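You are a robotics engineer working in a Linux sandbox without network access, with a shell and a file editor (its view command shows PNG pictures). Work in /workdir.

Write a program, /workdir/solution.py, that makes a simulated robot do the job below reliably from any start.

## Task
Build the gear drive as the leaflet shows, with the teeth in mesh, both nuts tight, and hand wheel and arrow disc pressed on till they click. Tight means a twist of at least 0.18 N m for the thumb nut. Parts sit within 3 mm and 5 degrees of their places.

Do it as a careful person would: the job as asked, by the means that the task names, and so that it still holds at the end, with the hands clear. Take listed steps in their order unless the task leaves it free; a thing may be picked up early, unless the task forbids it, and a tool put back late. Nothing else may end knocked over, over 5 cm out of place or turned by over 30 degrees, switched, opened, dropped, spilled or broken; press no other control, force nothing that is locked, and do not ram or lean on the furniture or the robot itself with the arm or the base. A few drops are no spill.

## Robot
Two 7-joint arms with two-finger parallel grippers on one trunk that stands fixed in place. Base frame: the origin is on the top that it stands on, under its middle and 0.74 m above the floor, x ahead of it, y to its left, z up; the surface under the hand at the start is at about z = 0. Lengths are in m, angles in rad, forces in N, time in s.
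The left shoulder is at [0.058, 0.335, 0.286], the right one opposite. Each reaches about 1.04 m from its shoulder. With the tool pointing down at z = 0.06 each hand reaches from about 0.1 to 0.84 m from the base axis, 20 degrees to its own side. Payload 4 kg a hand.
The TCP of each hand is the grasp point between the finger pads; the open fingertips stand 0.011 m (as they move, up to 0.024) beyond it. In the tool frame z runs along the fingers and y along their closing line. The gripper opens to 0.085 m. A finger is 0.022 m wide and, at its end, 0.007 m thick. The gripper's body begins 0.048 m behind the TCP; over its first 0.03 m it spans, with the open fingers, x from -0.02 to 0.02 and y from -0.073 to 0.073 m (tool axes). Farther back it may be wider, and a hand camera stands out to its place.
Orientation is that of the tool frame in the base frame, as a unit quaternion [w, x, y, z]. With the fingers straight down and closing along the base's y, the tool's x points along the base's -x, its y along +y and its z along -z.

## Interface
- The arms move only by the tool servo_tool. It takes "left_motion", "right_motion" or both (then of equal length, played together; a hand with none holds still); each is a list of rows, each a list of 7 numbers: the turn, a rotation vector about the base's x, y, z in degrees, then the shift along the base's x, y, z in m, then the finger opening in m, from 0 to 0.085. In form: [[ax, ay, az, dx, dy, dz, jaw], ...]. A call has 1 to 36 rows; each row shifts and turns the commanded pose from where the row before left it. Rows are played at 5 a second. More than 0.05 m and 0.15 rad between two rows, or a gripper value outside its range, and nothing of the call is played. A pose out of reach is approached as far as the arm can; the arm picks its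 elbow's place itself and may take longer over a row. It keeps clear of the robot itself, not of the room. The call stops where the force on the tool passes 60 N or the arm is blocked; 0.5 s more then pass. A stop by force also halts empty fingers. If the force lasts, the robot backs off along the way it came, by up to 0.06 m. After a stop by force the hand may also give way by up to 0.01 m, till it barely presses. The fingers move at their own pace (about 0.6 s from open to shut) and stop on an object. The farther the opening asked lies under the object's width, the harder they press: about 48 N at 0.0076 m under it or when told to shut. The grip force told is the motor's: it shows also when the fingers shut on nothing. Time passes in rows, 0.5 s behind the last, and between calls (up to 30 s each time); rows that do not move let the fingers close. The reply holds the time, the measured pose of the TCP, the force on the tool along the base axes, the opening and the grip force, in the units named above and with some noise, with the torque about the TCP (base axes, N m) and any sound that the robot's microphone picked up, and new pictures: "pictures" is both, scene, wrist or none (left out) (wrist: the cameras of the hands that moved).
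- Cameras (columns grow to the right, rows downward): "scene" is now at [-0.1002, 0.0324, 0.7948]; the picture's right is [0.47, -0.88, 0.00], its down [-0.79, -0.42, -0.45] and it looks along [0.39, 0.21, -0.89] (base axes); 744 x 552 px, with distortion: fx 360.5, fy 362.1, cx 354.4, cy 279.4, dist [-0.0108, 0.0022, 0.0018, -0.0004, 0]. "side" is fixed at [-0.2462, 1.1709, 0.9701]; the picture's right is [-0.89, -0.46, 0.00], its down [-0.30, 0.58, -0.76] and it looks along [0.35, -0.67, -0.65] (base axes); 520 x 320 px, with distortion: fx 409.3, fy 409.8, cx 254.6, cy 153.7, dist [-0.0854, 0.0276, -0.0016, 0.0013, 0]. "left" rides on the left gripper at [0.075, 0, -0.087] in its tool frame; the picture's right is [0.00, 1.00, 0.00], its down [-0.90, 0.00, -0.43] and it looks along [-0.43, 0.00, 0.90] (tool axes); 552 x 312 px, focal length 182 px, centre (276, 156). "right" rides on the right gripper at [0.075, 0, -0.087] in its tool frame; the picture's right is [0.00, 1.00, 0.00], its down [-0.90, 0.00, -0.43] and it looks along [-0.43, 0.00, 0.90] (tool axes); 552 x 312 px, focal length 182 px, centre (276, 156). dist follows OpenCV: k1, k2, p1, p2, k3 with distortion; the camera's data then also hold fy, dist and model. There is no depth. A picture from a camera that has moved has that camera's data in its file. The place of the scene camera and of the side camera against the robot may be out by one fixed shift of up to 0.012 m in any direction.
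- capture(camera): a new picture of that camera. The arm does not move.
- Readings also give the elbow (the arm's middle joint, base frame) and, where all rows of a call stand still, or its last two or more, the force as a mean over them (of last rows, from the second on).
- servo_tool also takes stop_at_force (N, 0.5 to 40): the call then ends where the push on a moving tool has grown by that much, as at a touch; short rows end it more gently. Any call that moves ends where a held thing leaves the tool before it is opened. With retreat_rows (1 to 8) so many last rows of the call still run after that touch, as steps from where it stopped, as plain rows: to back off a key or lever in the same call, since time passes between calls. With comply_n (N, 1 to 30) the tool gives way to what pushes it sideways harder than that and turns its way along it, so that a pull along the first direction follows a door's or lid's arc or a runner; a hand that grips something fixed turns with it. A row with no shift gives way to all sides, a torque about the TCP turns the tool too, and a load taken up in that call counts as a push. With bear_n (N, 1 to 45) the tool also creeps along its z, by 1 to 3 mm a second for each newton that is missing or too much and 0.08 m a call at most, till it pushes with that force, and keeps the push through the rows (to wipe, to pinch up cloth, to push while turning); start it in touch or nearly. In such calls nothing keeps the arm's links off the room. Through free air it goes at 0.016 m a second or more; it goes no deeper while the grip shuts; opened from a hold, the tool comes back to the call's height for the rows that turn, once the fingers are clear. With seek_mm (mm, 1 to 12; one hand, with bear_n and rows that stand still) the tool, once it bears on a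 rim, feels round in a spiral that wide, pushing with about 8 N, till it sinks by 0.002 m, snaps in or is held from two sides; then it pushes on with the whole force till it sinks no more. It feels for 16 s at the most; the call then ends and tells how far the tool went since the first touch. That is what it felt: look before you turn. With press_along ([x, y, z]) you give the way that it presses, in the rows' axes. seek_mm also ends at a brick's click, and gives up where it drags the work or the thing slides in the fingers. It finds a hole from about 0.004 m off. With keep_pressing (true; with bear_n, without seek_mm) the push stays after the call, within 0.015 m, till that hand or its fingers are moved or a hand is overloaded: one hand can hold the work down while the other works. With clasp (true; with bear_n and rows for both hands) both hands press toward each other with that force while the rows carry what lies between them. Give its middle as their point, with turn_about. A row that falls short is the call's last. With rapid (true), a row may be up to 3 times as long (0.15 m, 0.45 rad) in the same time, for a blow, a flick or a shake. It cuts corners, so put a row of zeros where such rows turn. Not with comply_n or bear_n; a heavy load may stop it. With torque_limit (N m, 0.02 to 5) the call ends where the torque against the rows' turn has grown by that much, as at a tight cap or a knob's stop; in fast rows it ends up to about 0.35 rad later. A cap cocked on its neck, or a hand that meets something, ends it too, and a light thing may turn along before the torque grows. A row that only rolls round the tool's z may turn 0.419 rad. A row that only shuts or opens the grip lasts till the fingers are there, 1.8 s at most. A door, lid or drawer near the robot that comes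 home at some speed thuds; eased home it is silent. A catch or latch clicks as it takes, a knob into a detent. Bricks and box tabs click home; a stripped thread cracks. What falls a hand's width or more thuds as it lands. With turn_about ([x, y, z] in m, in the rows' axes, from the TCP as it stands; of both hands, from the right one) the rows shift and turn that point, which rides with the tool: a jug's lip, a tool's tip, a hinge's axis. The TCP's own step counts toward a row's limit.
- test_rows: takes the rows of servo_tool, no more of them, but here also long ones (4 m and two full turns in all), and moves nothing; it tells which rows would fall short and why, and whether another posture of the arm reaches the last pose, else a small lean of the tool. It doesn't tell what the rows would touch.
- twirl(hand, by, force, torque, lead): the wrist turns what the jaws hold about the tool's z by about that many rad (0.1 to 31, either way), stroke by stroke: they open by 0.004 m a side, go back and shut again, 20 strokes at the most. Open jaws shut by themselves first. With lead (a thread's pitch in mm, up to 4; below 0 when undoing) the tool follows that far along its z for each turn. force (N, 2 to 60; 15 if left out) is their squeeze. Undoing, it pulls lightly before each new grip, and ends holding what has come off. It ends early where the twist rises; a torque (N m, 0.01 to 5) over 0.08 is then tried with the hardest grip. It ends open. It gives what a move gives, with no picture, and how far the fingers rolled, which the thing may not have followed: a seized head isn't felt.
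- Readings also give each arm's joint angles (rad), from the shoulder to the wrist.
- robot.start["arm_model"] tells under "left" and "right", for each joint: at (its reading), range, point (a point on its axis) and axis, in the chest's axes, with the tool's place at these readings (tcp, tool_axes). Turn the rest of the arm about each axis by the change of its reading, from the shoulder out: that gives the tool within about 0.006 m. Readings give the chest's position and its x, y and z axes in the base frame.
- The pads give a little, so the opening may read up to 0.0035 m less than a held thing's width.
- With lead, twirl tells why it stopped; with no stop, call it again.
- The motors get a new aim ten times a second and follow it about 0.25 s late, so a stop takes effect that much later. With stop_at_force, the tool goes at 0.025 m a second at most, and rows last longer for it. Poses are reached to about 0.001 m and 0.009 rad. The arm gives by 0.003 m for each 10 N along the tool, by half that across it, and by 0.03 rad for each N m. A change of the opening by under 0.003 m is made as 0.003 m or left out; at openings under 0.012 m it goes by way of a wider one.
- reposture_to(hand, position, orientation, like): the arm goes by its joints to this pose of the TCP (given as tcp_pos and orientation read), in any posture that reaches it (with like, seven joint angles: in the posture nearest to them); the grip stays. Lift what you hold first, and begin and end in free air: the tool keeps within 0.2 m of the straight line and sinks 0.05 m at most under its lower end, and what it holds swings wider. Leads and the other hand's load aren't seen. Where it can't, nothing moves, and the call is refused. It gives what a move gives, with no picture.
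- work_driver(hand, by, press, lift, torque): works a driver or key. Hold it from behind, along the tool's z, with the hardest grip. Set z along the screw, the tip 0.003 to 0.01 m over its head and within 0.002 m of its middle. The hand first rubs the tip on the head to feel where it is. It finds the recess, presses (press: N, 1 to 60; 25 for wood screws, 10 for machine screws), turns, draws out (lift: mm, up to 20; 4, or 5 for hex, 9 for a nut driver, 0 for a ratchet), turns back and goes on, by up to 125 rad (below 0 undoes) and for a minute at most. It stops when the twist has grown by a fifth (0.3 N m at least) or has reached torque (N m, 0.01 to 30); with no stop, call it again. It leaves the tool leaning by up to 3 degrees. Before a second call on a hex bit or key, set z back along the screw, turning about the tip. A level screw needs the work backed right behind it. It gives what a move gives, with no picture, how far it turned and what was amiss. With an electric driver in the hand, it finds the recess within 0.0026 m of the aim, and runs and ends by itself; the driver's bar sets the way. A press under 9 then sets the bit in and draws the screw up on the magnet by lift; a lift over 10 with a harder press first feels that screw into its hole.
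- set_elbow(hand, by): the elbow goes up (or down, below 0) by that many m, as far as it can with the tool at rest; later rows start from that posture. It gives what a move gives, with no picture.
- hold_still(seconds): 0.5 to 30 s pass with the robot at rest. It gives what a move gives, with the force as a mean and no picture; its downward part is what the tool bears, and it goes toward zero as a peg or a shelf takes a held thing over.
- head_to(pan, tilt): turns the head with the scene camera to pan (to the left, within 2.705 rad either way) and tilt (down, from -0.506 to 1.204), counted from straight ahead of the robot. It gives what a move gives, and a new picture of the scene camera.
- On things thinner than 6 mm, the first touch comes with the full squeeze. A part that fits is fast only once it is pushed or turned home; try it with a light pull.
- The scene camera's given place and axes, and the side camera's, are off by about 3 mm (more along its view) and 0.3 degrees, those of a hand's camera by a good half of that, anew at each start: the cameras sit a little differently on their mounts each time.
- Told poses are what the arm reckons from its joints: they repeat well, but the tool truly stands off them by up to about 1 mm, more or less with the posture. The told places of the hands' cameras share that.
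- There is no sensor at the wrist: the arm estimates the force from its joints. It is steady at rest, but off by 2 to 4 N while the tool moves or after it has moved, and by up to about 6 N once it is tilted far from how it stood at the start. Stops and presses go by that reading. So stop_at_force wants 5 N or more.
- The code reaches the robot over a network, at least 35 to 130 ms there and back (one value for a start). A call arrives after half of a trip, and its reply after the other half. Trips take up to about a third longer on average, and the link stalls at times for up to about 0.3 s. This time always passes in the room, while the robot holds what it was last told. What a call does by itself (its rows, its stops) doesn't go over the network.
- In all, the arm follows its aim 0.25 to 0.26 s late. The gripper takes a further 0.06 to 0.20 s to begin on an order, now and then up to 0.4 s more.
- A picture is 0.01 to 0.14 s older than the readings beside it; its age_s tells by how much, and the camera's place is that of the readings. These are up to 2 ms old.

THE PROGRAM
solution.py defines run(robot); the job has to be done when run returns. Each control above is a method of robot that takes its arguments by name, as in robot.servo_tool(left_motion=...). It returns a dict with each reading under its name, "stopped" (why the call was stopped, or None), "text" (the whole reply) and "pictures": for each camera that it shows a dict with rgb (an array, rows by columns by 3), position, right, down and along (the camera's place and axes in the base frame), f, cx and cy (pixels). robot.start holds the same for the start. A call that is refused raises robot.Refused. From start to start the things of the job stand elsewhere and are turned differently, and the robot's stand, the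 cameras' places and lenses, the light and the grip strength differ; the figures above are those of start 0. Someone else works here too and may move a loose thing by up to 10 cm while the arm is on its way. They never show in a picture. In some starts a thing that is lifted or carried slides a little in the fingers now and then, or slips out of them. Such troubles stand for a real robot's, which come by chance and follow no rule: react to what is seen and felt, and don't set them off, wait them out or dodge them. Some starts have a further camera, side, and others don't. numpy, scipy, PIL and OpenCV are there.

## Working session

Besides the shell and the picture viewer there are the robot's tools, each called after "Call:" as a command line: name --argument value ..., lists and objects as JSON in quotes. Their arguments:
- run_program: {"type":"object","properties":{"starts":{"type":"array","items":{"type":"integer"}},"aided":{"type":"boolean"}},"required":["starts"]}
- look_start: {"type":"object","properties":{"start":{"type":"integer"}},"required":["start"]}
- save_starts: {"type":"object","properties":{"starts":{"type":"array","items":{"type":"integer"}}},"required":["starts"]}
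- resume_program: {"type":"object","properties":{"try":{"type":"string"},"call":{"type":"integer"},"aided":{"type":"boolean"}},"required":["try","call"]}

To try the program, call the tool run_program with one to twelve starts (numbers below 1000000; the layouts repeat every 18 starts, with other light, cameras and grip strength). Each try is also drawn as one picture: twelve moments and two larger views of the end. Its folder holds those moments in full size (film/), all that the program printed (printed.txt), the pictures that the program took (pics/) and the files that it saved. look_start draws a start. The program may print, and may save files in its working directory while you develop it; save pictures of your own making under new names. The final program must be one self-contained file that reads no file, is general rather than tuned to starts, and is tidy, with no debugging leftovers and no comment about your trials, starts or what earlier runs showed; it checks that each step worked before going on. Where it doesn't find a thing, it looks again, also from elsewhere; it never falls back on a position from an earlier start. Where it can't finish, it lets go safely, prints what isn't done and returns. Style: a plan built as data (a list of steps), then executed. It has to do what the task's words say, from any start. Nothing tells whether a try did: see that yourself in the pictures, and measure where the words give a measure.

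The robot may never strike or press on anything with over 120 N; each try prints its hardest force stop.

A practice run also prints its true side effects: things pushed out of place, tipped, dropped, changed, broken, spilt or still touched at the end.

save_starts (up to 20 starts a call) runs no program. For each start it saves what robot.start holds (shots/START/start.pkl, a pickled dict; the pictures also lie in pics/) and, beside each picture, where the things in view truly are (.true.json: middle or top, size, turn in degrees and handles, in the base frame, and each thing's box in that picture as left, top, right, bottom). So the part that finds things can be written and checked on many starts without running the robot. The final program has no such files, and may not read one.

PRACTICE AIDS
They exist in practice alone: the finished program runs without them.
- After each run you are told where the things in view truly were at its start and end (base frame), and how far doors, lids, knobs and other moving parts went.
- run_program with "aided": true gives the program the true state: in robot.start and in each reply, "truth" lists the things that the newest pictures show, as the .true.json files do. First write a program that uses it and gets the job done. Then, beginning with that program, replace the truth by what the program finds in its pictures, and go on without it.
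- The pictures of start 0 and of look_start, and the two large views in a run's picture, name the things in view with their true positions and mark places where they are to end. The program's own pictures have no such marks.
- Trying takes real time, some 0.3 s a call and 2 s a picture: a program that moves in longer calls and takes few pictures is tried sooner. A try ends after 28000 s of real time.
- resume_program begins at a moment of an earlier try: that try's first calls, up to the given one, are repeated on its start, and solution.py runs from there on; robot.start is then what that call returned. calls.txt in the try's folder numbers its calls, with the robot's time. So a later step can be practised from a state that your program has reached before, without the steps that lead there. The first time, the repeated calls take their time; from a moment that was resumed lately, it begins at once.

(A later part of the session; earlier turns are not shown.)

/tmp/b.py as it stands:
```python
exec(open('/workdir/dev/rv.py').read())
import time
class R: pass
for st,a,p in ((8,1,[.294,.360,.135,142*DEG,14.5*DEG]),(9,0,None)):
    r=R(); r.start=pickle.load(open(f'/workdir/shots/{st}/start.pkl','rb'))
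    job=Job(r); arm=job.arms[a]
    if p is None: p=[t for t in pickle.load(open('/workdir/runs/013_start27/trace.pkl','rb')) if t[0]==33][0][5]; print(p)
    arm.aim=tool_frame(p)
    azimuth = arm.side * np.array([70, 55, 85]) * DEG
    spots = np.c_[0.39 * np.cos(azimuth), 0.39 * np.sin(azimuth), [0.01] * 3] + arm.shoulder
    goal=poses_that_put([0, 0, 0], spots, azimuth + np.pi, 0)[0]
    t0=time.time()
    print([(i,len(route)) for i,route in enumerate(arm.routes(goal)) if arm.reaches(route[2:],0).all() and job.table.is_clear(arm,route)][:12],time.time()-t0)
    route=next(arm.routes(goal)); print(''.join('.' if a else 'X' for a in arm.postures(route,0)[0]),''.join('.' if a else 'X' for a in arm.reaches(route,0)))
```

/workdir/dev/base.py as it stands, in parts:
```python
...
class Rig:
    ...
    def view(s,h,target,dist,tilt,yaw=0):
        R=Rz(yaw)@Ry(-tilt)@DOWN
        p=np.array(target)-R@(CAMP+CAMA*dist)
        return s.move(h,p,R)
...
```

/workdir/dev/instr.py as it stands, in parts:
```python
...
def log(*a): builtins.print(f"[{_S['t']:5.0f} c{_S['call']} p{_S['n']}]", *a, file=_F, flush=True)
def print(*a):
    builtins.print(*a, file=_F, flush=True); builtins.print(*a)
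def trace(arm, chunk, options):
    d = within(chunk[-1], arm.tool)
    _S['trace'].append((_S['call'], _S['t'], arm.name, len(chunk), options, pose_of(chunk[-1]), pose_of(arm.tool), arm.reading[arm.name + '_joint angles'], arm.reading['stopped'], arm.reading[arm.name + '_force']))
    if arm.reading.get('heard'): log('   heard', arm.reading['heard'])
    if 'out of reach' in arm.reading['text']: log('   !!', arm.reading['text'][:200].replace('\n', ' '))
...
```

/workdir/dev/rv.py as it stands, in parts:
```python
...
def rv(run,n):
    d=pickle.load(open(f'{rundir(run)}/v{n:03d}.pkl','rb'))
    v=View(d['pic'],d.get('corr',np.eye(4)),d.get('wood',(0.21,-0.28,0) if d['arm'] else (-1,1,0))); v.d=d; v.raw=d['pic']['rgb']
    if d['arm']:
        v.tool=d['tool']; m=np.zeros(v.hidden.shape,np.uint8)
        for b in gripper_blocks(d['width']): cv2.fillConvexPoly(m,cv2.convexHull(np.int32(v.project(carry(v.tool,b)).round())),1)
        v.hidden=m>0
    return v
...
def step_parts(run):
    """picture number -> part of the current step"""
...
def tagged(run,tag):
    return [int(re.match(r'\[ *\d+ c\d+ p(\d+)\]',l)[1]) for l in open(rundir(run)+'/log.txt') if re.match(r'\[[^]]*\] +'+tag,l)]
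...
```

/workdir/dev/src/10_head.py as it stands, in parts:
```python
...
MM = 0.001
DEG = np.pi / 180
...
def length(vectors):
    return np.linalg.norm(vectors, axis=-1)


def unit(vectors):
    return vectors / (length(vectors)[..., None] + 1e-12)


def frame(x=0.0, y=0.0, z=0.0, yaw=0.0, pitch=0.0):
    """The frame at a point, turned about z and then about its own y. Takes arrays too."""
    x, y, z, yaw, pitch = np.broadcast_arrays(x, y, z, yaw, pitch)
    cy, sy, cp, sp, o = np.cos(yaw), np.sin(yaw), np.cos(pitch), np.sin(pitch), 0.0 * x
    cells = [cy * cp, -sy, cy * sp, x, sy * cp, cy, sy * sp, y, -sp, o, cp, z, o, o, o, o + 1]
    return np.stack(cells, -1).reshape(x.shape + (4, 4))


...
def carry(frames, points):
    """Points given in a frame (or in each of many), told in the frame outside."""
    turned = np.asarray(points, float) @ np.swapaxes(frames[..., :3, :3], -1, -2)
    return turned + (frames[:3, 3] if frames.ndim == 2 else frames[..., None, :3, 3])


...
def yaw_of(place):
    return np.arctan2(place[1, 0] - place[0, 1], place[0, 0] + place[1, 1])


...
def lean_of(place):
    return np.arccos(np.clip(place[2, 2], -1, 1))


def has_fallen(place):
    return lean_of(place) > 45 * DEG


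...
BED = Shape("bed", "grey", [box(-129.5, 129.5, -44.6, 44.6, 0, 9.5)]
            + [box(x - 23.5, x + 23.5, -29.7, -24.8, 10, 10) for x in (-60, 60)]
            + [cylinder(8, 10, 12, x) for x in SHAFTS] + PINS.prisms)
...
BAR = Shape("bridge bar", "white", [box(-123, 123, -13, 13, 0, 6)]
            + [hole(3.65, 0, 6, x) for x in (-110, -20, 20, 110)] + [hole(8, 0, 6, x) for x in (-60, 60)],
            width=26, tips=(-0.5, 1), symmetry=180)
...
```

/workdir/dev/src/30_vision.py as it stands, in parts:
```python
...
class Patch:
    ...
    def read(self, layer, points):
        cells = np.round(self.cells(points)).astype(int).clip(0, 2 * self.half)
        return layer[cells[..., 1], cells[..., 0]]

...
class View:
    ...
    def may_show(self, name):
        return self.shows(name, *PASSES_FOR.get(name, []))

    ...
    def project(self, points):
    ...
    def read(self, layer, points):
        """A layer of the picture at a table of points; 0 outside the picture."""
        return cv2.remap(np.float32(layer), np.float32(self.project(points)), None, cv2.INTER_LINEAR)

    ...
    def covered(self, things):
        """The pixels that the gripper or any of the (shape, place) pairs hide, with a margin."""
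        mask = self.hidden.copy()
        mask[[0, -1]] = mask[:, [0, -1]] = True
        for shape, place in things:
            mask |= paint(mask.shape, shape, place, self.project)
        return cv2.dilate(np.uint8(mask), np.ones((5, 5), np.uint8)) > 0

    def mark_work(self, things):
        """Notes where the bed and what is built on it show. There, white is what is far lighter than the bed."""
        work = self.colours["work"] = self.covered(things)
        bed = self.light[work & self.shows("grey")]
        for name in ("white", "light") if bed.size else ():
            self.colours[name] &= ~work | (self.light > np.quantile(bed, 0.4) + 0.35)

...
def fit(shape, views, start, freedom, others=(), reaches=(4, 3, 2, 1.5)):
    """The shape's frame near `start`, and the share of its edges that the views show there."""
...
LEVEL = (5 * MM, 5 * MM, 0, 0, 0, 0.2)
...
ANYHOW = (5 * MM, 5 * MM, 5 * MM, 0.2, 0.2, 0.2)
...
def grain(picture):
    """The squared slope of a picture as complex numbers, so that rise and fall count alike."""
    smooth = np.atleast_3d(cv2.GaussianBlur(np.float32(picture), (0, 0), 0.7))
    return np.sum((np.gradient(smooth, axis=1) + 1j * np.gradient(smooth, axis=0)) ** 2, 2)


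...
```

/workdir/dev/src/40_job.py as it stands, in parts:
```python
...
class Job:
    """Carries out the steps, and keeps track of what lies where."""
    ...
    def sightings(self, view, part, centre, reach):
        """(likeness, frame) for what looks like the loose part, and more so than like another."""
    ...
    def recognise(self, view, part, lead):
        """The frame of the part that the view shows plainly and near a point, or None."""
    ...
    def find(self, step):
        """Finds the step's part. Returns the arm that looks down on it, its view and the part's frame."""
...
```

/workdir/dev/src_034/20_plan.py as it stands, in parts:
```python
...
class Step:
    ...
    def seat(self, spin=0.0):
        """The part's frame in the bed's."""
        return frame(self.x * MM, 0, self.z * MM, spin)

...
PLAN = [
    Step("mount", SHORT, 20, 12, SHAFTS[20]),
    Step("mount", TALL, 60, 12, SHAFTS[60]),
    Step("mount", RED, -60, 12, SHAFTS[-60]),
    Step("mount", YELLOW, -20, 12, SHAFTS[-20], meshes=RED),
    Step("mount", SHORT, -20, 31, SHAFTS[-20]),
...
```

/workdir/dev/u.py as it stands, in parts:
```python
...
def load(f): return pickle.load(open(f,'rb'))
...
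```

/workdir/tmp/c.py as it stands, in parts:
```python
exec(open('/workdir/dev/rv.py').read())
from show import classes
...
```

```bash
cd /workdir && cat dev/instr.py dev/build.py; cat dev/sm.sh
```

```text
# ---- DEV instrumentation
import pickle, traceback, time
np.set_printoptions(precision=1, suppress=True, linewidth=200)
_S = dict(t=0, truth=[], n=0, call=0, trace=[])
import builtins
_F = open('log.txt', 'w')
def log(*a): builtins.print(f"[{_S['t']:5.0f} c{_S['call']} p{_S['n']}]", *a, file=_F, flush=True)
def print(*a):
    builtins.print(*a, file=_F, flush=True); builtins.print(*a)
def trace(arm, chunk, options):
    d = within(chunk[-1], arm.tool)
    _S['trace'].append((_S['call'], _S['t'], arm.name, len(chunk), options, pose_of(chunk[-1]), pose_of(arm.tool), arm.reading[arm.name + '_joint angles'], arm.reading['stopped'], arm.reading[arm.name + '_force']))
    if arm.reading.get('heard'): log('   heard', arm.reading['heard'])
    if 'out of reach' in arm.reading['text']: log('   !!', arm.reading['text'][:200].replace('\n', ' '))
def keep(arm, picture, view):
    pickle.dump(dict(pic=picture, arm=arm.name, corr=arm.correction, wood=arm.wood, tool=view.tool, width=arm.width, truth=_S['truth'], bed=arm.bed, load=arm.load and arm.load.name, grip=arm.grip,
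                     who=[f.name for f in traceback.extract_stack()[-6:-2]]), open(f"v{_S['n']:03d}.pkl", 'wb'))
def compare(part, place):
    T = [t for t in _S['truth'] if part.name in t['name']]
    if T:
        c = carry(place, [0, 0, part.height / 2]); t = min(T, key=lambda t: length(c - t['centre']))
        log('   vs truth', (c - t['centre']) / MM, f"spin {wrap(yaw_of(place) - t['yaw'] * DEG, part.symmetry or (TURN if part is BED else 1e-9)) / DEG:.1f} lean {lean_of(place) / DEG:.0f}/{t['tilt']} foot {t['foot_top_z'][0]}")
class _Robot:
    def __init__(s, r): s.r = r; s.start = r.start; s.Refused = r.Refused
    def __getattr__(s, k):
        def f(**kw):
            d = getattr(s.r, k)(**kw); _S['call'] += 1
            _S['t'] = d.get('time_s', _S['t'])
            if k == 'capture':
                _S['n'] += 1; _S['truth'] = d.get('truth', [])
                if kw['camera'] in ('scene', 'side'): pickle.dump(dict(pic=d['pictures'][kw['camera']], arm=None, truth=_S['truth'], who=['scene']), open(f"v{_S['n']:03d}.pkl", 'wb'))
            return d
        return f
_run = run
def run(robot):
    t0 = time.time(); c0 = time.process_time()
    try: _run(_Robot(robot))
    finally:
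        pickle.dump(_S['trace'], open('trace.pkl', 'wb')); log(f'real {time.time() - t0:.0f} s, cpu {time.process_time() - c0:.0f} s')
import sys,glob
src=''.join(open(f).read() for f in sorted(glob.glob('/workdir/dev/src/*.py')))
if 'final' in sys.argv: src=''.join(l for l in src.splitlines(True) if not l.rstrip().endswith('#DEV'))
else: src+=open('/workdir/dev/instr.py').read()+''.join(open(a).read() for a in sys.argv[1:])
open('/workdir/solution.py','w').write(src); compile(src,'solution.py','exec'); print(len(src.splitlines()),'lines')
#!/bin/bash
# brief log
grep -v -E "vs truth|resting|again|bed check|grip |test_rows|hits" runs/$1/${LOG:-log.txt} | cut -c1-${2:-150} | awk '{k=$0; sub(/^\[[^]]*\] */,"",k); split(k,a," "); key=a[1] a[2]; if(a[1]=="stroke") key="stroke"; if(key==last && (a[1]=="no"||a[1]=="stroke")) {n++} else {if(n) print "      ... x" n; n=0; print}; last=key}'
```

```bash
cd /workdir && cat > tmp/g.py <<'E'
import pickle, numpy as np, sys, re
np.set_printoptions(precision=1, suppress=True, linewidth=200)
def ft(w): return np.sqrt(0.0571 ** 2 - (w / 2 - 0.0049) ** 2) - 0.0327
print('tip 26', ft(.026), 'tip 40', ft(.04))
for s in sys.argv[1:]:
    tr = {t[0]:t for t in pickle.load(open(f'runs/039_start{s}/trace.pkl','rb'))}
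    L = open(f'runs/039_start{s}/log.txt').read().splitlines()
    print('=====', s); n=0
    for i,l in enumerate(L):
        if 'vs truth' in l and 'resting' in L[i-1] and any('bridge bar' in x for x in L[:i]):
            c = int(re.search(r' c(\d+)', l)[1])
            nxt = L[i+1] if 'heard' not in L[i+1] else L[i+2]
            res = 'OK' if ' grip ' in nxt else nxt[-50:]
            n+=1
            if n>7: break
            print(l[l.find('vs truth'):], '|', res)
            for k in (c+1,c+2,c+3):
                if k in tr:
                    t=tr[k]; print('     ',k,t[2],t[3],t[4],'aim z %.1f tool z %.1f'%(t[5][2]*1e3,t[6][2]*1e3), (t[6][:2]-t[5][:2])*1e3, t[9], (t[8] or '')[:60])
E
python tmp/g.py 337 328
```

```text
tip 26 0.023822561866921776 tip 40 0.022367231635519867
===== 337
vs truth [ 0.1 -0.2 -0.2] spin -0.0 lean 0/0 foot 0.013 | OK
      192 right 12 {'stop_at_force': 7} aim z 36.1 tool z 35.7 [ 0.  -0.5] [0.1, 2.4, -2.5] 
      193 right 1 {} aim z 36.1 tool z 35.9 [-0.1 -0.5] [-0.5, 2.4, -2.5] 
vs truth [-0.9 -0.2  0. ] spin 0.1 lean 0/0 foot 0.013 | OK
      230 right 12 {'stop_at_force': 7} aim z 36.3 tool z 36.0 [ 0.1 -0.1] [-0.8, 0.4, -1.0] 
      231 right 1 {} aim z 36.3 tool z 35.9 [ 0.  -0.1] [-1.2, 1.2, -0.8] 
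vs truth [-0.  -0.2 -0.7] spin 0.1 lean 7/8 foot 0.01 | OK
      261 right 12 {'stop_at_force': 7} aim z 37.7 tool z 38.1 [ 0.3 -0.1] [-1.1, -0.2, -0.4] 
      262 right 1 {} aim z 37.7 tool z 38.2 [ 0.3 -0.1] [-1.1, 0.0, -0.1] 
vs truth [ 0.2  0.3 -0.4] spin 0.1 lean 7/8 foot 0.01 | OK
      285 right 12 {'stop_at_force': 7} aim z 38.0 tool z 37.7 [-0.3 -0.3] [-1.2, 0.3, -1.3] 
      286 right 1 {} aim z 38.0 tool z 37.9 [-0.3 -0.4] [0.2, 2.5, -1.6] 
vs truth [-0.4  0.  -0.3] spin -0.0 lean 0/0 foot 0.0 | m: the fingers met something beside the bridge bar
      393 left 12 {'stop_at_force': 7} aim z 23.4 tool z 27.6 [-0.4 -0.9] [-1.8, 1.2, 2.1] stopped in row 12 (left hand): the force on the tool changed
      394 left 2 {'stop_at_force': 9} aim z 23.4 tool z 27.6 [-0.2 -0.8] [-0.6, 0.5, 2.2] stopped in row 2 (left hand): the force on the tool changed 
      395 left 6 {} aim z 135.0 tool z 135.0 [0.  0.7] [-1.6, 1.6, 0.2] 
vs truth [-0.2  0.3 -0.4] spin -0.0 lean 0/0 foot 0.0 | m: the fingers met something beside the bridge bar
      406 left 12 {'stop_at_force': 7} aim z 23.4 tool z 31.3 [-0.3  0.1] [0.7, -0.5, 0.8] stopped in row 12 (left hand): the force on the tool changed
      407 left 3 {'stop_at_force': 9} aim z 23.4 tool z 27.5 [0.1 0.3] [-0.9, 0.7, 2.4] stopped in row 3 (left hand): the force on the tool passed i
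      408 left 6 {} aim z 135.0 tool z 135.4 [0.7 0.4] [-1.8, 0.9, -1.5] 
vs truth [-0.3  0.1 -0.5] spin -0.0 lean 0/0 foot 0.0 | m: the fingers met something beside the bridge bar
      419 left 12 {'stop_at_force': 7} aim z 23.2 tool z 27.7 [ 0.  -0.5] [-0.5, 0.8, -0.3] stopped in row 12 (left hand): the force on the tool changed
      420 left 2 {'stop_at_force': 9} aim z 23.2 tool z 27.7 [-0.2 -0.6] [-1.9, 1.0, 0.2] stopped in row 2 (left hand): the force on the tool changed 
      421 left 6 {} aim z 135.0 tool z 134.7 [-0.2  1. ] [-1.4, 1.4, 0.3] 
===== 328
vs truth [-0.7 -0.1 -0. ] spin -0.0 lean 0/0 foot 0.013 | OK
      197 left 12 {'stop_at_force': 7} aim z 36.3 tool z 35.8 [-0.5  0. ] [-0.3, -0.2, -1.3] 
      198 left 1 {} aim z 36.3 tool z 35.7 [-0.5  0.1] [-0.3, -0.6, -0.9] 
vs truth [-0.6  0.4  0.3] spin -0.1 lean 2/4 foot 0.014 | OK
      221 right 11 {'stop_at_force': 7} aim z 40.6 tool z 40.3 [-0.1 -0.7] [-0.4, -0.6, 1.0] 
      222 right 1 {} aim z 40.6 tool z 40.4 [-0.3 -0.8] [-0.6, -0.6, 1.4] 
vs truth [-0.3 -0.3 -0.1] spin 0.0 lean 0/180 foot 0.0 | OK
      242 right 12 {'stop_at_force': 7} aim z 23.3 tool z 23.0 [ 0.1 -0.3] [-0.2, -0.4, 0.7] 
      243 right 1 {} aim z 23.3 tool z 23.7 [-0.1 -0.1] [-0.1, -1.1, 3.3] 
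vs truth [-0.2 -0.3 -0. ] spin 0.4 lean 0/180 foot 0.0 | OK
      263 left 12 {'stop_at_force': 7} aim z 23.3 tool z 23.1 [-0.1 -0.3] [0.6, -1.3, -1.4] 
      264 left 1 {} aim z 23.3 tool z 23.9 [ 0.2 -0.8] [1.0, -1.4, -0.3] 
vs truth [-0.4 -0.   0.1] spin -0.3 lean 0/0 foot 0.0 | +0 mm: the fingers did not close on the bridge bar
      312 right 12 {'stop_at_force': 7} aim z 24.3 tool z 32.8 [0.3 0.6] [-0.8, 0.3, 2.2] stopped in row 12 (right hand): the force on the tool change
      313 right 3 {'stop_at_force': 9} aim z 24.3 tool z 27.5 [0.3 0.6] [-1.1, 0.0, 8.2] 
      314 right 1 {} aim z 24.3 tool z 30.0 [1.6 0.5] [-0.5, -1.5, 13.5] 
vs truth [-0.3 -0.8 -0.3] spin -0.1 lean 0/0 foot 0.0 | m: the fingers met something beside the bridge bar
      330 left 12 {'stop_at_force': 7} aim z 23.9 tool z 33.6 [-0.3 -0.4] [0.8, -1.2, -0.6] stopped in row 12 (left hand): the force on the tool changed
      331 left 4 {'stop_at_force': 9} aim z 23.9 tool z 33.1 [-0.1 -3.6] [0.7, 1.1, 2.3] stopped in row 4 (left hand): the force on the tool changed 
      332 left 6 {} aim z 135.0 tool z 134.4 [-0.4  0.4] [-0.5, -2.0, -1.0] 
vs truth [-0.4 -0.6 -0.3] spin 0.0 lean 0/0 foot 0.0 | m: the fingers met something beside the bridge bar
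      345 left 12 {'stop_at_force': 7} aim z 23.9 tool z 33.6 [-0.4 -0.7] [1.0, -0.9, 2.4] stopped in row 12 (left hand): the force on the tool changed
      346 left 4 {'stop_at_force': 9} aim z 23.9 tool z 33.5 [-0.3 -0.6] [-0.5, 1.6, 2.2] stopped in row 4 (left hand): the force on the tool changed 
      347 left 6 {} aim z 135.0 tool z 134.5 [0.2 0.5] [0.3, 0.6, -0.9] 
```

```bash
cd /workdir && cat > tmp/v.py <<'E'
exec(open('/workdir/dev/rv.py').read())
ims=[]
for a in sys.argv[1:]:
    run,n=a.split(':'); v=rv(run,int(n)); im=np.uint8(255*(v.raw[...,::-1]/255)**0.8).copy()
    cv2.putText(im,a,(5,15),0,0.5,(0,0,255),1); ims.append(im)
while len(ims)%2: ims.append(0*ims[0])
cv2.imwrite('/workdir/tmp/v.png',np.vstack([np.hstack(ims[i:i+2]) for i in range(0,len(ims),2)]))
E
for s in 336 340 331 324; do grep -E " again | near " runs/039_start$s/log.txt | tail -2 | cut -c1-100; done
python tmp/v.py 039_start337:122 039_start337:123 039_start328:119 039_start328:120
```

```text
[ 1279 c512 p118]    near [(0.9, 329, -222, 0)]
[ 1290 c516 p119]    again [ 0.1 -0.1] share 0.73
[ 1486 c575 p131]    near [(0.9, 259, 209, 0)]
[ 1502 c580 p132]    again [0.4 0.3] share 0.84
[ 1379 c559 p132]    near [(0.84, 283, -231, 13)]
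[ 1390 c563 p133]    again [ 0.6 -1. ] share 0.53
[ 1857 c684 p159]    near [(0.55, 299, 409, 0)]
[ 1876 c690 p160]    near [(0.56, 513, 252, 26)]
```

View /workdir/tmp/v.png

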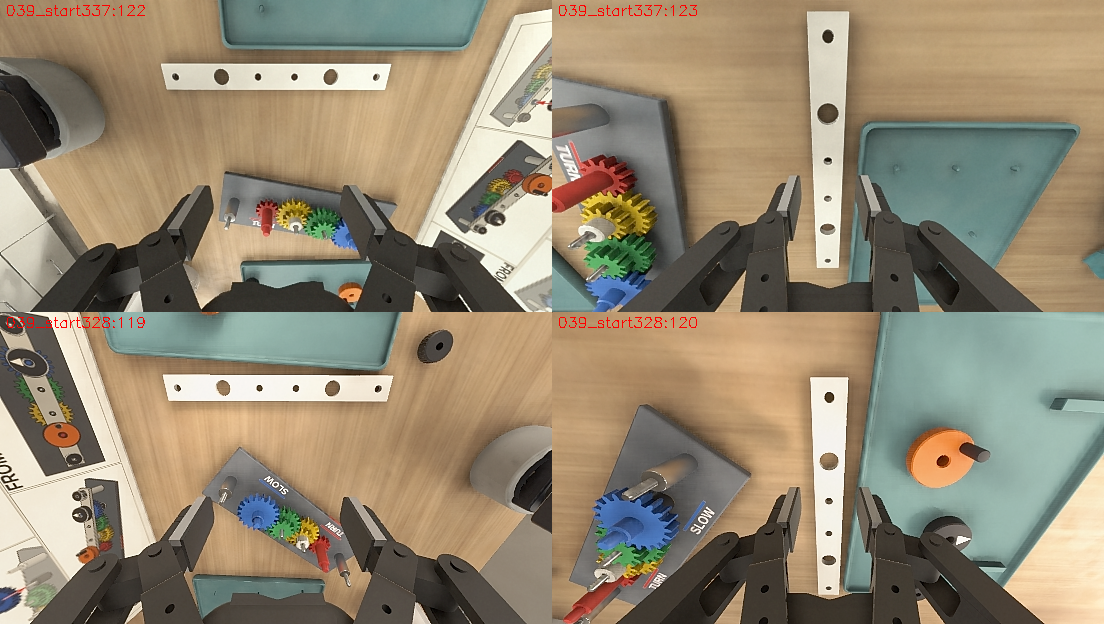

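```bash
cd /workdir && python tmp/v.py 039_start336:118 039_start340:131 039_start331:132 039_start331:133 039_start324:159 039_start324:160; awk '/#### DROP/{f=1} f' runs/039_start324/log.txt | grep -E "####|^mount|near|drawn|vs truth" | cut -c1-150 | tail -50
```

```text
[  929 c394 p99]    vs truth [  4.5   2.  -19.7] spin -3.3 lean 0/26 foot 0.0
mount the bridge bar at +0 mm: the fingers did not close on the bridge bar
[  944 c401 p100]    near [(0.9, 318, 265, 13), (0.52, 274, 278, 13)]
[  957 c405 p101]    near [(0.86, 332, 264, 0)]
mount the bridge bar at +0 mm: the bridge bar is not where it was
[ 1034 c420 p106]    near [(0.87, 321, 261, 13)]
[ 1047 c425 p107]    vs truth [ -1.1   0.4 -21.2] spin 0.7 lean 0/141 foot 0.0
[ 1059 c433 p109]    vs truth [ -0.9  -2.3 -21.2] spin 0.7 lean 1/140 foot 0.06
[ 1066 c439 p110]    vs truth [ 13.4 -10.4   4. ] spin -53.4 lean 0/17 foot 0.003
[ 1068 c442 p111]    vs truth [14.2 -9.8  5. ] spin -53.7 lean 0/17 foot 0.003
[ 1070 c445 p112]    vs truth [ 13.6 -10.1   4.1] spin -53.1 lean 0/17 foot 0.003
mount the bridge bar at +0 mm: the bridge bar is not at its place
[ 1084 c451 p113]    near [(0.52, 314, 451, 0)]
[ 1102 c457 p114]    near [(0.72, 294, 354, 13)]
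[ 1120 c463 p115]    near [(0.81, 297, 379, 13), (0.51, 307, 389, 26)]
[ 1129 c467 p116]    vs truth [  7.6  44.9 -30. ] spin -0.6 lean 0/18 foot 0.002
mount the bridge bar at +0 mm: the fingers met something beside the bridge bar
[ 1140 c473 p117]    near [(0.53, 296, 409, 0)]
[ 1148 c476 p118]    near [(0.79, 296, 377, 13), (0.57, 284, 260, 26)]
[ 1157 c480 p119]    vs truth [  7.8  48.5 -26.9] spin -2.1 lean 0/18 foot 0.002
mount the bridge bar at +0 mm: the fingers met something beside the bridge bar
[ 1165 c486 p120]    near [(0.52, 299, 353, 13)]
[ 1183 c492 p121]    near [(0.61, 293, 385, 0)]
[ 1220 c498 p122]    near [(0.63, 499, 228, 26)]
[ 1242 c505 p123]    near [(0.6, 501, 240, 26)]
[ 1257 c510 p123]    drawn [-1. -0. -0.] 1.1106336825589223
mount the bridge bar at +0 mm: the bridge bar stood on its edge
[ 1327 c525 p128]    near [(0.52, 285, 342, 0)]
[ 1364 c537 p130]    near [(0.69, 297, 382, 13), (0.43, 306, 386, 26)]
[ 1452 c565 p137]    near [(0.5, 504, 331, 13), (0.44, 507, 262, 13)]
[ 1469 c570 p138]    near [(0.56, 504, 261, 26), (0.49, 504, 336, 13)]
[ 1483 c575 p138]    drawn [-1.  -0.1 -0. ] 0.2924352116871476
mount the bridge bar at +0 mm: the bridge bar stood on its edge
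[ 1502 c582 p139]    near [(0.55, 296, 409, 0)]
[ 1520 c588 p140]    near [(0.55, 509, 250, 26)]
[ 1538 c593 p140]    drawn [-1.  -0.1 -0. ] 4.888956488022133
mount the bridge bar at +0 mm: the bridge bar stood on its edge
[ 1557 c600 p141]    near [(0.52, 299, 353, 13)]
[ 1574 c606 p142]    near [(0.67, 279, 326, 13)]
[ 1592 c612 p143]    near [(0.53, 299, 390, 0)]
[ 1679 c627 p148]    near [(0.52, 285, 342, 0), (0.41, 243, 229, 13)]
[ 1715 c639 p150]    near [(0.69, 297, 382, 13), (0.43, 306, 386, 26)]
[ 1802 c666 p157]    near [(0.69, 507, 228, 26)]
[ 1822 c672 p158]    near [(0.6, 509, 248, 26)]
[ 1837 c677 p158]    drawn [-1.  -0.1 -0. ] -0.12914513105330774
mount the bridge bar at +0 mm: the bridge bar stood on its edge
[ 1857 c684 p159]    near [(0.55, 299, 409, 0)]
[ 1876 c690 p160]    near [(0.56, 513, 252, 26)]
[ 1893 c695 p160]    drawn [-1.  -0.1 -0. ] 4.310633682558927
mount the bridge bar at +0 mm: the bridge bar stood on its edge
```

View /workdir/tmp/v.png

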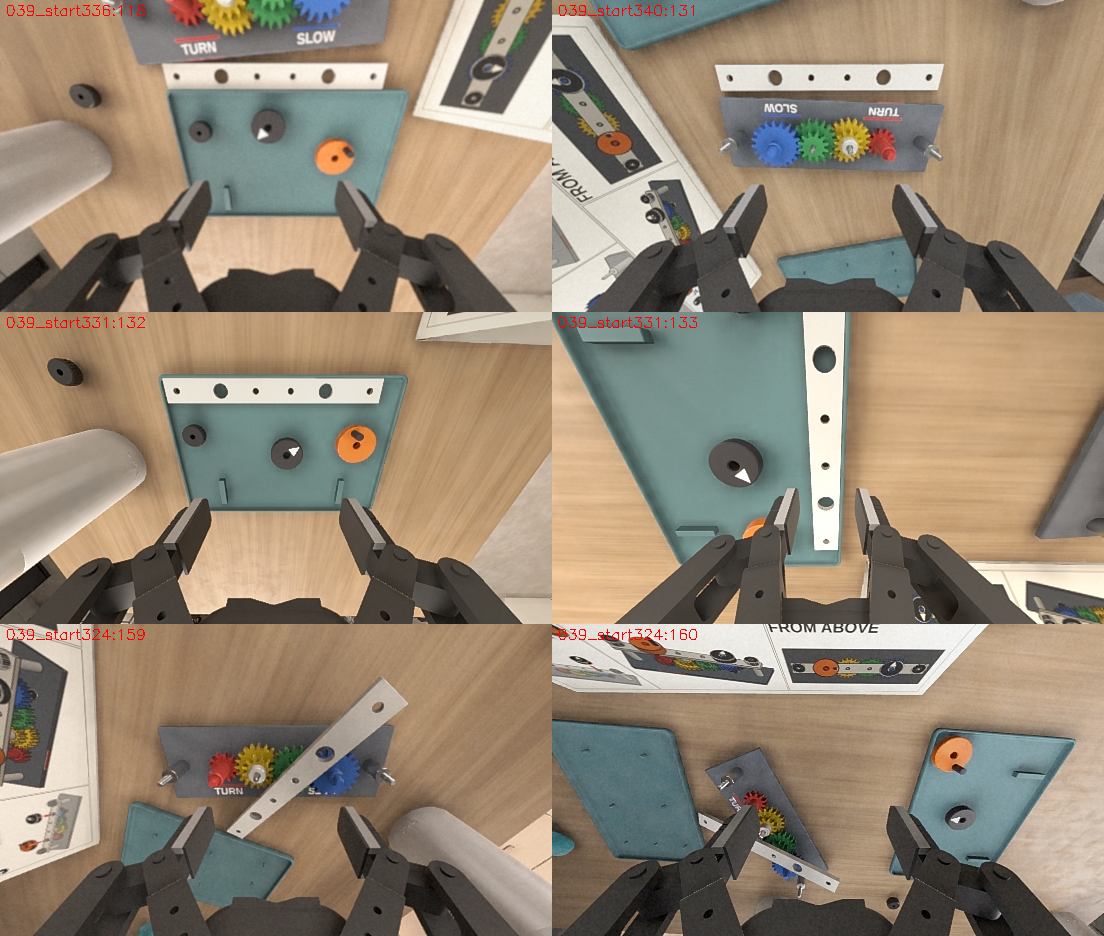

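```bash
cd /workdir && cat tmp/b.py; sed -n 40,80p dev/rv.py; grep -l "DROP" runs/*/log.txt | sed 's/_start.*//' | sort | uniq -c; nproc; df -h /workdir | tail -1
```

```text
exec(open('dev/rv.py').read())
import json,sys
run,lo,hi=sys.argv[1],int(sys.argv[2]),int(sys.argv[3]); bed=frame(*map(float,sys.argv[4:6]),0,float(sys.argv[6])*DEG)
def pic(f):
    d=json.load(open(f)); d['rgb']=cv2.imread(f[:-4]+'png')[...,::-1].copy(); return d
wood={n:View(pic(f'runs/{run}/pics/000_{n}.json')).wood for n in ('left','right')}
mount=np.eye(4); mount[:3]=np.transpose([[0,1,0],[-.9026,0,-.4305],[-.4305,0,.9026],[.075,0,-.087]])
job=Job.__new__(Job); job.bed=bed; job.built={s:s.seat() for s in PLAN[:7]}; job.upset=job.lost=True
for f in sorted(glob.glob(f'runs/{run}/pics/*.json'),key=lambda f:int(f.split('/')[-1].split('_')[0])):
    n,name=f.split('/')[-1][:-5].split('_')
    if name not in wood or not lo<=int(n)<=hi: continue
    v=View(pic(f),np.eye(4),wood[name]); v.tool=v.camera@np.linalg.inv(mount); m=np.zeros(v.hidden.shape,np.uint8)
    for b in gripper_blocks(0.085): cv2.fillConvexPoly(m,cv2.convexHull(np.int32(v.project(carry(v.tool,b)).round())),1)
    v.hidden=m>0
    lead=np.r_[v.eye[:2],0]
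    hits=[h for h in job.sightings(v,BAR,lead,0.13) if h[0]>0.4]
    r=job.recognise(v,BAR,lead)
    print(n,name,np.int32(v.eye/MM),[(round(s,2),*np.int32(p[:3,3]/MM).tolist(),'E' if has_fallen(p) else 'F',round(fit(BAR,[v],p,LEVEL)[1],2)) for s,p in hits[:4]],'->',None if r is None else (np.int32(r[:3,3]/MM).tolist(),bool(has_fallen(r))),flush=True)
def tagged(run,tag):
    return [int(re.match(r'\[ *\d+ c\d+ p(\d+)\]',l)[1]) for l in open(rundir(run)+'/log.txt') if re.match(r'\[[^]]*\] +'+tag,l)]
def truth_t(v,part): 
    T=[t for t in v.d['truth'] if part.name in t['name']]
    return min(T,key=lambda t:length(t['centre'][:2]-carry(v.tool,[0,0,0.04])[:2])) if T else None
def tframe(t): return frame(*t['centre'][:2],t['foot_top_z'][0],t['yaw']*DEG)
     12 runs/029
     12 runs/032
     12 runs/039
2
/dev/vda        252G   12G   70G  14% /
```

```bash
cd /workdir && cat > tmp/ds.py <<'E'
exec(open('dev/rv.py').read())
out=[]; seen=[]
for d in sorted(glob.glob('runs/029_*')+glob.glob('runs/032_*')+glob.glob('runs/039_*')):
    run=d.split('/')[1]
    if not glob.glob(d+'/v*.pkl'): continue
    sp=step_parts(run); last=None
    for n in sorted(set(tagged(run,'near'))):
        if sp.get(n) is not BAR: continue
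        try: p=pickle.load(open(f'{d}/v{n:03d}.pkl','rb'))
        except FileNotFoundError: continue
        T=[t for t in p['truth'] if 'bridge bar' in t['name']]
        if not T or p['bed'] is None: continue
        t=T[0]; eye=np.array(p['pic']['position'])
        if length(eye[:2]-t['centre'][:2])>0.075: continue
        key=(run,)+tuple(np.round(np.array(t['centre'])/0.01))+(round(t['tilt']/8),)
        if seen.count(key)>=2: continue
        seen.append(key); out.append((run,n,t))
        tl=min(t['tilt'],180-t['tilt'])
        if tl>4 or t['centre'][2]>0.02: print(run,n,np.int32(np.array(t['centre'])/MM),t['tilt'],t['yaw'],t['foot_top_z'])
print(len(out)); pickle.dump(out,open('tmp/bars.pkl','wb')); print(out[0][2])
E
python tmp/ds.py
```

```text
029_start301 92 [ 265 -190   33] 166 25.0 [0.0, 0.065]
029_start301 93 [ 265 -190   33] 166 25.0 [0.0, 0.065]
039_start324 92 [349 280  31] 14 -45.0 [0.0, 0.063]
039_start324 96 [339 254  33] 26 -37.0 [0.0, 0.066]
039_start324 97 [339 254  33] 26 -37.0 [0.0, 0.066]
039_start324 100 [343 248  35] 141 -35.0 [0.0, 0.07]
039_start324 101 [343 248  35] 141 -35.0 [0.0, 0.07]
039_start324 115 [289 333  42] 17 79.0 [0.003, 0.083]
039_start324 118 [289 333  42] 18 80.0 [0.002, 0.085]
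039_start325 59 [ 327 -404   12] 174 -33.0 [0.0, 0.024]
039_start325 64 [ 330 -392   13] 175 -61.0 [0.0, 0.027]
039_start325 65 [ 330 -392   13] 175 -61.0 [0.0, 0.027]
039_start325 72 [ 270 -420   12] 5 -63.0 [0.0, 0.024]
039_start326 71 [297 220  10] 174 25.0 [0.0, 0.021]
039_start326 72 [297 220  10] 174 25.0 [0.0, 0.021]
039_start326 77 [303 206   9] 174 23.0 [0.0, 0.019]
039_start326 78 [303 206   9] 174 23.0 [0.0, 0.019]
039_start330 83 [290 149  12] 175 154.0 [0.0, 0.023]
039_start331 79 [ 294 -317   19] 175 24.0 [0.012, 0.026]
039_start333 58 [223 -26  10] 6 18.0 [0.0, 0.019]
039_start333 63 [225 -22  10] 6 19.0 [0.0, 0.02]
039_start337 59 [ 323 -427   18] 8 21.0 [0.01, 0.025]
039_start337 60 [ 323 -427   18] 8 21.0 [0.01, 0.025]
039_start340 59 [154  58  18] 166 -59.0 [0.011, 0.025]
039_start340 60 [154  58  18] 166 -59.0 [0.011, 0.025]
039_start341 62 [ 346 -417   12] 20 0.0 [0.005, 0.02]
039_start341 71 [ 335 -379   15] 33 -18.0 [0.005, 0.024]
039_start341 76 [ 334 -382   14] 28 -17.0 [0.005, 0.023]
039_start341 79 [ 336 -380   14] 31 -17.0 [0.005, 0.024]
039_start341 83 [ 336 -380   14] 31 -17.0 [0.005, 0.024]
118
{'name': 'bridge bar', 'centre': [0.332, -0.431, 0.016], 'size': [0.246, 0.026, 0.006], 'yaw': 1.0, 'tilt': 0, 'foot_top_z': [0.013, 0.019]}
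```

```bash
cd /workdir && cat > tmp/pb.py <<'E'
exec(open('dev/rv.py').read())
import time,os
class NoTable:
    def is_leaflet(s,p): return False
D=pickle.load(open('tmp/bars.pkl','rb'))
if not os.path.exists('tmp/barhits.pkl'):
    H={}
    for run,n,t in D:
        v=rv(run,n); job=Job.__new__(Job); job.bed=v.d['bed']; job.built={s:s.seat() for s in PLAN[:7]}; job.upset=job.lost=True; job.table=NoTable()
        lead=np.array(t['centre'])
        H[run,n]=([h for h in job.sightings(v,BAR,lead,0.13)], job.recognise(v,BAR,lead))
    pickle.dump(H,open('tmp/barhits.pkl','wb'))
H=pickle.load(open('tmp/barhits.pkl','rb'))
def err(p,t):
    if p is None: return 'None'
    tl=min(t['tilt'],180-t['tilt'])
    return f"{length(carry(p,[0,0,.003])-t['centre'])/MM:5.1f}mm lean {lean_of(p)/DEG:3.0f}/{tl}"
if __name__=='__main__':
  for run,n,t in D:
    hits,r=H[run,n]
    if r is None or length(carry(r,[0,0,.003])-t['centre'])>0.012 or 10<t['tilt']<170: print(run,n,[(round(s,2),int(length(p[:2,3]-t['centre'][:2])/MM),'E'*int(has_fallen(p))) for s,p in hits[:3]],err(r,t))
E
time python tmp/pb.py
```

```text
Still running in the background as job /tmp/bash_jobs.1000/8a9fc4f4b8fa (pid 7092).
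```

```bash
cd /workdir && cat > tmp/pb2.py <<'E'
__name__='x'
exec(open('tmp/pb.py').read())
def nudge(values):
    values=np.asarray(values,float)
    moved = frame(*values.T[:3])
    moved[..., :3, :3] = Rotation.from_rotvec(values[..., 3:6]).as_matrix()
    return moved
N,K=int(os.environ.get('N',6000)),int(os.environ.get('K',150))
def propped_bar(view, start, seed=0):
    rims = BAR.rims[BAR.rims[:, 6] < 0][::3]
    points, ways = rims[:, :3], 1e-3 * np.cross([0, 0, 1], rims[:, 3:6])
    light = np.float32(view.may_show("white"))
    dice = np.random.default_rng(seed)
    start = frame(*start[:3, 3], yaw_of(start))
    ray = unit(view.eye - start[:3, 3])
    best = np.zeros((1, 6))
    for blur, spread in ((4,1),(3,.5),(2,.3),(1.5,.2),(1,.1)):
        values = dice.choice(best, N) + spread * dice.normal(0, [0.03, 0.006, 0.025, 0.4, 0.2, 0.04], (N, 6))
        places = frame(*np.outer(ray, values[:, 2])) @ start @ frame(*values.T[:2], 0, values[:, 5], values[:, 4]) @ nudge(values * [0, 0, 0, 1, 0, 0])
        edges = grain(cv2.GaussianBlur(view.rgb, (0, 0), blur/2)) * ~view.covered([])
        edges /= np.abs(edges) + 60 / blur
        at = carry(places, points)
        along = unit(view.project(carry(places, points + ways)) - view.project(at)) @ [1, 1j]
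        found = view.read(cv2.GaussianBlur(np.dstack([edges.real, edges.imag]), (0, 0), blur/2), at) @ [1, 1j]
        score = -(found * along.conj() ** 2).real.mean(1)
        score += 0.5 * view.read(light, carry(places, points - 3 * MM * rims[:, 3:6])).mean(1)
        order = np.argsort(-score)[:K]
        best = values[order]
    return max((fit(BAR, [view], p, ANYHOW) for p in places[order[:40:8]]), key=lambda r: r[1])
for i,(run,n,t) in enumerate(D):
    hits,r=H[run,n]
    if not (10<t['tilt']<170 or i%10==0) or not hits: continue
    v=rv(run,n); v.mark_work([(BED,v.d['bed'])]+[(s.part,v.d['bed']@s.seat()) for s in PLAN[:7]])
    t0=time.time(); p,s=propped_bar(v,hits[0][1])
    print(run,n,f'{hits[0][0]:.2f}','old',err(r,t),f'{fit(BAR,[v],hits[0][1] if r is None else r,LEVEL)[1]:.2f}','| new',err(p,t),f'{s:.2f}  {time.time()-t0:.1f}s',flush=True)
E
sleep 500; cat /tmp/bash_jobs.1000/8a9fc4f4b8fa/stdout
```

```text
029_start301 92 [(0.73, 20, ''), (0.61, 25, ''), (0.52, 18, 'E')]  25.0mm lean   0/14
029_start301 93 [(0.63, 26, ''), (0.54, 4, ''), (0.36, 16, 'E')]  20.8mm lean   0/14
039_start324 92 [(0.69, 6, ''), (0.56, 10, ''), (0.36, 17, 'E')]  16.0mm lean   0/14
039_start324 96 [(0.83, 30, ''), (0.71, 40, ''), (0.47, 21, 'E')]  47.5mm lean   0/26
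039_start324 97 [(0.77, 15, ''), (0.65, 9, ''), (0.4, 21, 'E')]  20.8mm lean   0/26
039_start324 100 [(0.91, 32, ''), (0.82, 43, '')]  47.1mm lean   0/39
039_start324 101 [(0.87, 17, ''), (0.84, 10, ''), (0.36, 17, 'E')]  27.4mm lean   0/39
039_start324 115 [(0.8, 48, ''), (0.75, 45, ''), (0.54, 113, 'E')]  54.2mm lean   0/17
039_start324 118 [(0.78, 51, ''), (0.7, 70, ''), (0.6, 80, 'E')]  56.3mm lean   0/18
039_start336 53 [(0.65, 17, 'E'), (0.63, 16, 'E')] None
039_start340 59 [(0.63, 0, ''), (0.59, 15, ''), (0.36, 6, 'E')]   2.4mm lean   0/14
039_start340 60 [(0.92, 0, ''), (0.81, 10, ''), (0.31, 13, 'E')]   2.1mm lean   0/14
039_start341 62 [(0.91, 0, ''), (0.87, 3, ''), (0.34, 12, 'E')]   4.4mm lean   0/20
039_start341 71 [(0.85, 3, ''), (0.82, 0, ''), (0.3, 6, 'E')]   1.4mm lean   0/33
039_start341 76 [(0.87, 0, ''), (0.86, 9, '')]   2.6mm lean   0/28
039_start341 79 [(0.85, 0, ''), (0.85, 0, '')]   2.1mm lean   0/31
039_start341 83 [(0.88, 0, ''), (0.87, 0, '')]   2.3mm lean   0/31
039_start341 103 [(0.44, 59, 'E'), (0.4, 50, 'E'), (0.34, 13, '')] None
```

```bash
cd /workdir && time python tmp/pb2.py
```

```text
029_start301 88 0.88 old   1.7mm lean   0/0 0.69 | new  24.1mm lean  84/0 0.81  0.9s
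029_start301 92 0.73 old  25.0mm lean   0/14 0.27 | new  36.1mm lean  88/14 0.51  0.9s
029_start301 93 0.63 old  20.8mm lean   0/14 0.31 | new  48.2mm lean  84/14 0.81  0.9s
029_start309 67 0.93 old   0.1mm lean   0/0 0.76 | new  27.1mm lean  81/0 0.84  0.9s
032_start317 106 0.91 old   0.4mm lean   0/0 0.81 | new  26.8mm lean  88/0 0.54  0.9s
039_start324 55 0.92 old   2.1mm lean   0/4 0.75 | new  25.7mm lean  89/4 0.82  0.9s
039_start324 92 0.69 old  16.0mm lean   0/14 0.36 | new  40.8mm lean  69/14 0.51  0.9s
039_start324 96 0.83 old  47.5mm lean   0/26 0.33 | new  86.0mm lean  86/26 0.82  0.8s
039_start324 97 0.77 old  20.8mm lean   0/26 0.38 | new  55.2mm lean  74/26 0.81  0.8s
039_start324 100 0.91 old  47.1mm lean   0/39 0.26 | new 104.7mm lean  87/39 0.95  0.9s
039_start324 101 0.87 old  27.4mm lean   0/39 0.30 | new  57.9mm lean 100/39 0.94  0.8s
039_start324 115 0.80 old  54.2mm lean   0/17 0.25 | new  58.1mm lean  85/17 0.79  0.9s
039_start324 118 0.78 old  56.3mm lean   0/18 0.27 | new  83.2mm lean  87/18 0.79  0.8s
039_start325 77 0.87 old   4.0mm lean   0/2 0.77 | new  37.9mm lean  85/2 0.82  0.8s
039_start328 55 0.87 old   4.0mm lean   0/4 0.56 | new  26.0mm lean  86/4 0.79  0.8s
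039_start330 83 0.91 old   4.6mm lean   0/5 0.61 | new  63.5mm lean  84/5 0.81  0.9s
039_start331 118 0.86 old   8.1mm lean   0/0 0.47 | new  23.4mm lean  85/0 0.79  0.8s
039_start333 63 0.91 old   6.2mm lean   0/6 0.61 | new  18.2mm lean  83/6 0.82  0.8s
039_start337 60 0.89 old   2.0mm lean   0/8 0.66 | new  19.8mm lean  85/8 0.82  0.8s
039_start340 59 0.63 old   2.4mm lean   0/14 0.46 | new   0.9mm lean  14/14 0.85  0.9s
039_start340 60 0.92 old   2.1mm lean   0/14 0.63 | new  62.1mm lean  84/14 0.78  0.8s
039_start341 62 0.91 old   4.4mm lean   0/20 0.45 | new  24.9mm lean  81/20 0.84  0.9s
039_start341 71 0.85 old   1.4mm lean   0/33 0.44 | new  27.6mm lean  81/33 0.81  0.9s
039_start341 76 0.87 old   2.6mm lean   0/28 0.44 | new  73.0mm lean  84/28 0.73  1.0s
039_start341 79 0.85 old   2.1mm lean   0/31 0.43 | new  19.9mm lean  86/31 0.78  0.9s
039_start341 83 0.88 old   2.3mm lean   0/31 0.52 | new  60.1mm lean  85/31 0.79  0.8s
real	0m25.788s
user	0m22.670s
sys	0m2.345s
```

```bash
cd /workdir && python - <<'E'
s=open('tmp/pb2.py').read()
a=s.index('def propped_bar'); b=s.index('for i,(run')
s=s[:a]+'''def propped_bar(view, start, seed=0):
    rims = BAR.rims[BAR.rims[:, 6] < 0][::3]
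    whiteness = np.log(view.rgb.min(2) + 10)
    dice, best = np.random.default_rng(seed), np.zeros((1, 6))
    level, ray = frame(*start[:3, 3], yaw_of(start)), unit(view.eye - start[:3, 3])
    for spread in np.geomspace(1, 0.05, 7):
        values = dice.choice(best, N) + spread * dice.normal(0, [0.03, 0.006, 0.025, 0.4, 0.2, 0.04], (N, 6))
        x, y, up, roll, pitch, yaw = values.T
        places = frame(*np.outer(ray, up)) @ level @ frame(x, y, 0, yaw + np.pi / 2) @ frame(yaw=-np.pi/2, pitch=pitch) @ nudge(values * [0, 0, 0, 1, 0, 0])
        inside, outside = (view.read(whiteness, carry(places, rims[:, :3] + side * (1.5 + 4 * spread) * rims[:, 3:6]))
                           for side in (-MM, MM))
        order = np.argsort(np.tanh((outside - inside) / 0.15).mean(1))
        best = values[order[:K]]
    return max((fit(BAR, [view], p, ANYHOW) for p in places[order[:1]]), key=lambda r: r[1])
'''+s[b:]
open('tmp/pb2.py','w').write(s)
E
time python tmp/pb2.py
```

```text
029_start301 88 0.88 old   1.7mm lean   0/0 0.69 | new   2.1mm lean   0/0 0.77  0.6s
029_start301 92 0.73 old  25.0mm lean   0/14 0.27 | new   0.5mm lean  16/14 0.75  0.6s
029_start301 93 0.63 old  20.8mm lean   0/14 0.31 | new   0.6mm lean  14/14 0.80  0.6s
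029_start309 67 0.93 old   0.1mm lean   0/0 0.76 | new   0.4mm lean   4/0 0.81  0.7s
032_start317 106 0.91 old   0.4mm lean   0/0 0.81 | new   0.4mm lean   3/0 0.81  0.6s
039_start324 55 0.92 old   2.1mm lean   0/4 0.75 | new   0.7mm lean   5/4 0.87  0.5s
039_start324 92 0.69 old  16.0mm lean   0/14 0.36 | new   0.5mm lean  14/14 0.84  0.6s
039_start324 96 0.83 old  47.5mm lean   0/26 0.33 | new   0.3mm lean  25/26 0.81  0.6s
039_start324 97 0.77 old  20.8mm lean   0/26 0.38 | new   0.2mm lean  24/26 0.84  0.5s
039_start324 100 0.91 old  47.1mm lean   0/39 0.26 | new   0.9mm lean  39/39 0.84  0.6s
039_start324 101 0.87 old  27.4mm lean   0/39 0.30 | new   0.6mm lean  39/39 0.91  0.6s
039_start324 115 0.80 old  54.2mm lean   0/17 0.25 | new   1.8mm lean  18/17 0.85  0.6s
039_start324 118 0.78 old  56.3mm lean   0/18 0.27 | new   1.9mm lean  19/18 0.83  0.5s
039_start325 77 0.87 old   4.0mm lean   0/2 0.77 | new   0.5mm lean   2/2 0.85  0.5s
039_start328 55 0.87 old   4.0mm lean   0/4 0.56 | new   0.8mm lean   2/4 0.83  0.6s
039_start330 83 0.91 old   4.6mm lean   0/5 0.61 | new   0.3mm lean   4/5 0.83  0.6s
039_start331 118 0.86 old   8.1mm lean   0/0 0.47 | new   1.2mm lean   0/0 0.80  0.6s
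039_start333 63 0.91 old   6.2mm lean   0/6 0.61 | new   1.6mm lean   6/6 0.75  0.6s
039_start337 60 0.89 old   2.0mm lean   0/8 0.66 | new   0.4mm lean   8/8 0.88  0.5s
039_start340 59 0.63 old   2.4mm lean   0/14 0.46 | new   0.9mm lean  14/14 0.85  0.6s
039_start340 60 0.92 old   2.1mm lean   0/14 0.63 | new   0.7mm lean  13/14 0.84  0.5s
039_start341 62 0.91 old   4.4mm lean   0/20 0.45 | new   1.6mm lean  19/20 0.83  0.5s
039_start341 71 0.85 old   1.4mm lean   0/33 0.44 | new   0.8mm lean  33/33 0.82  0.6s
039_start341 76 0.87 old   2.6mm lean   0/28 0.44 | new   0.9mm lean  28/28 0.69  0.6s
039_start341 79 0.85 old   2.1mm lean   0/31 0.43 | new   1.7mm lean  32/31 0.78  0.5s
039_start341 83 0.88 old   2.3mm lean   0/31 0.52 | new   1.6mm lean  31/31 0.80  0.6s
real	0m17.373s
user	0m14.394s
sys	0m2.990s
```

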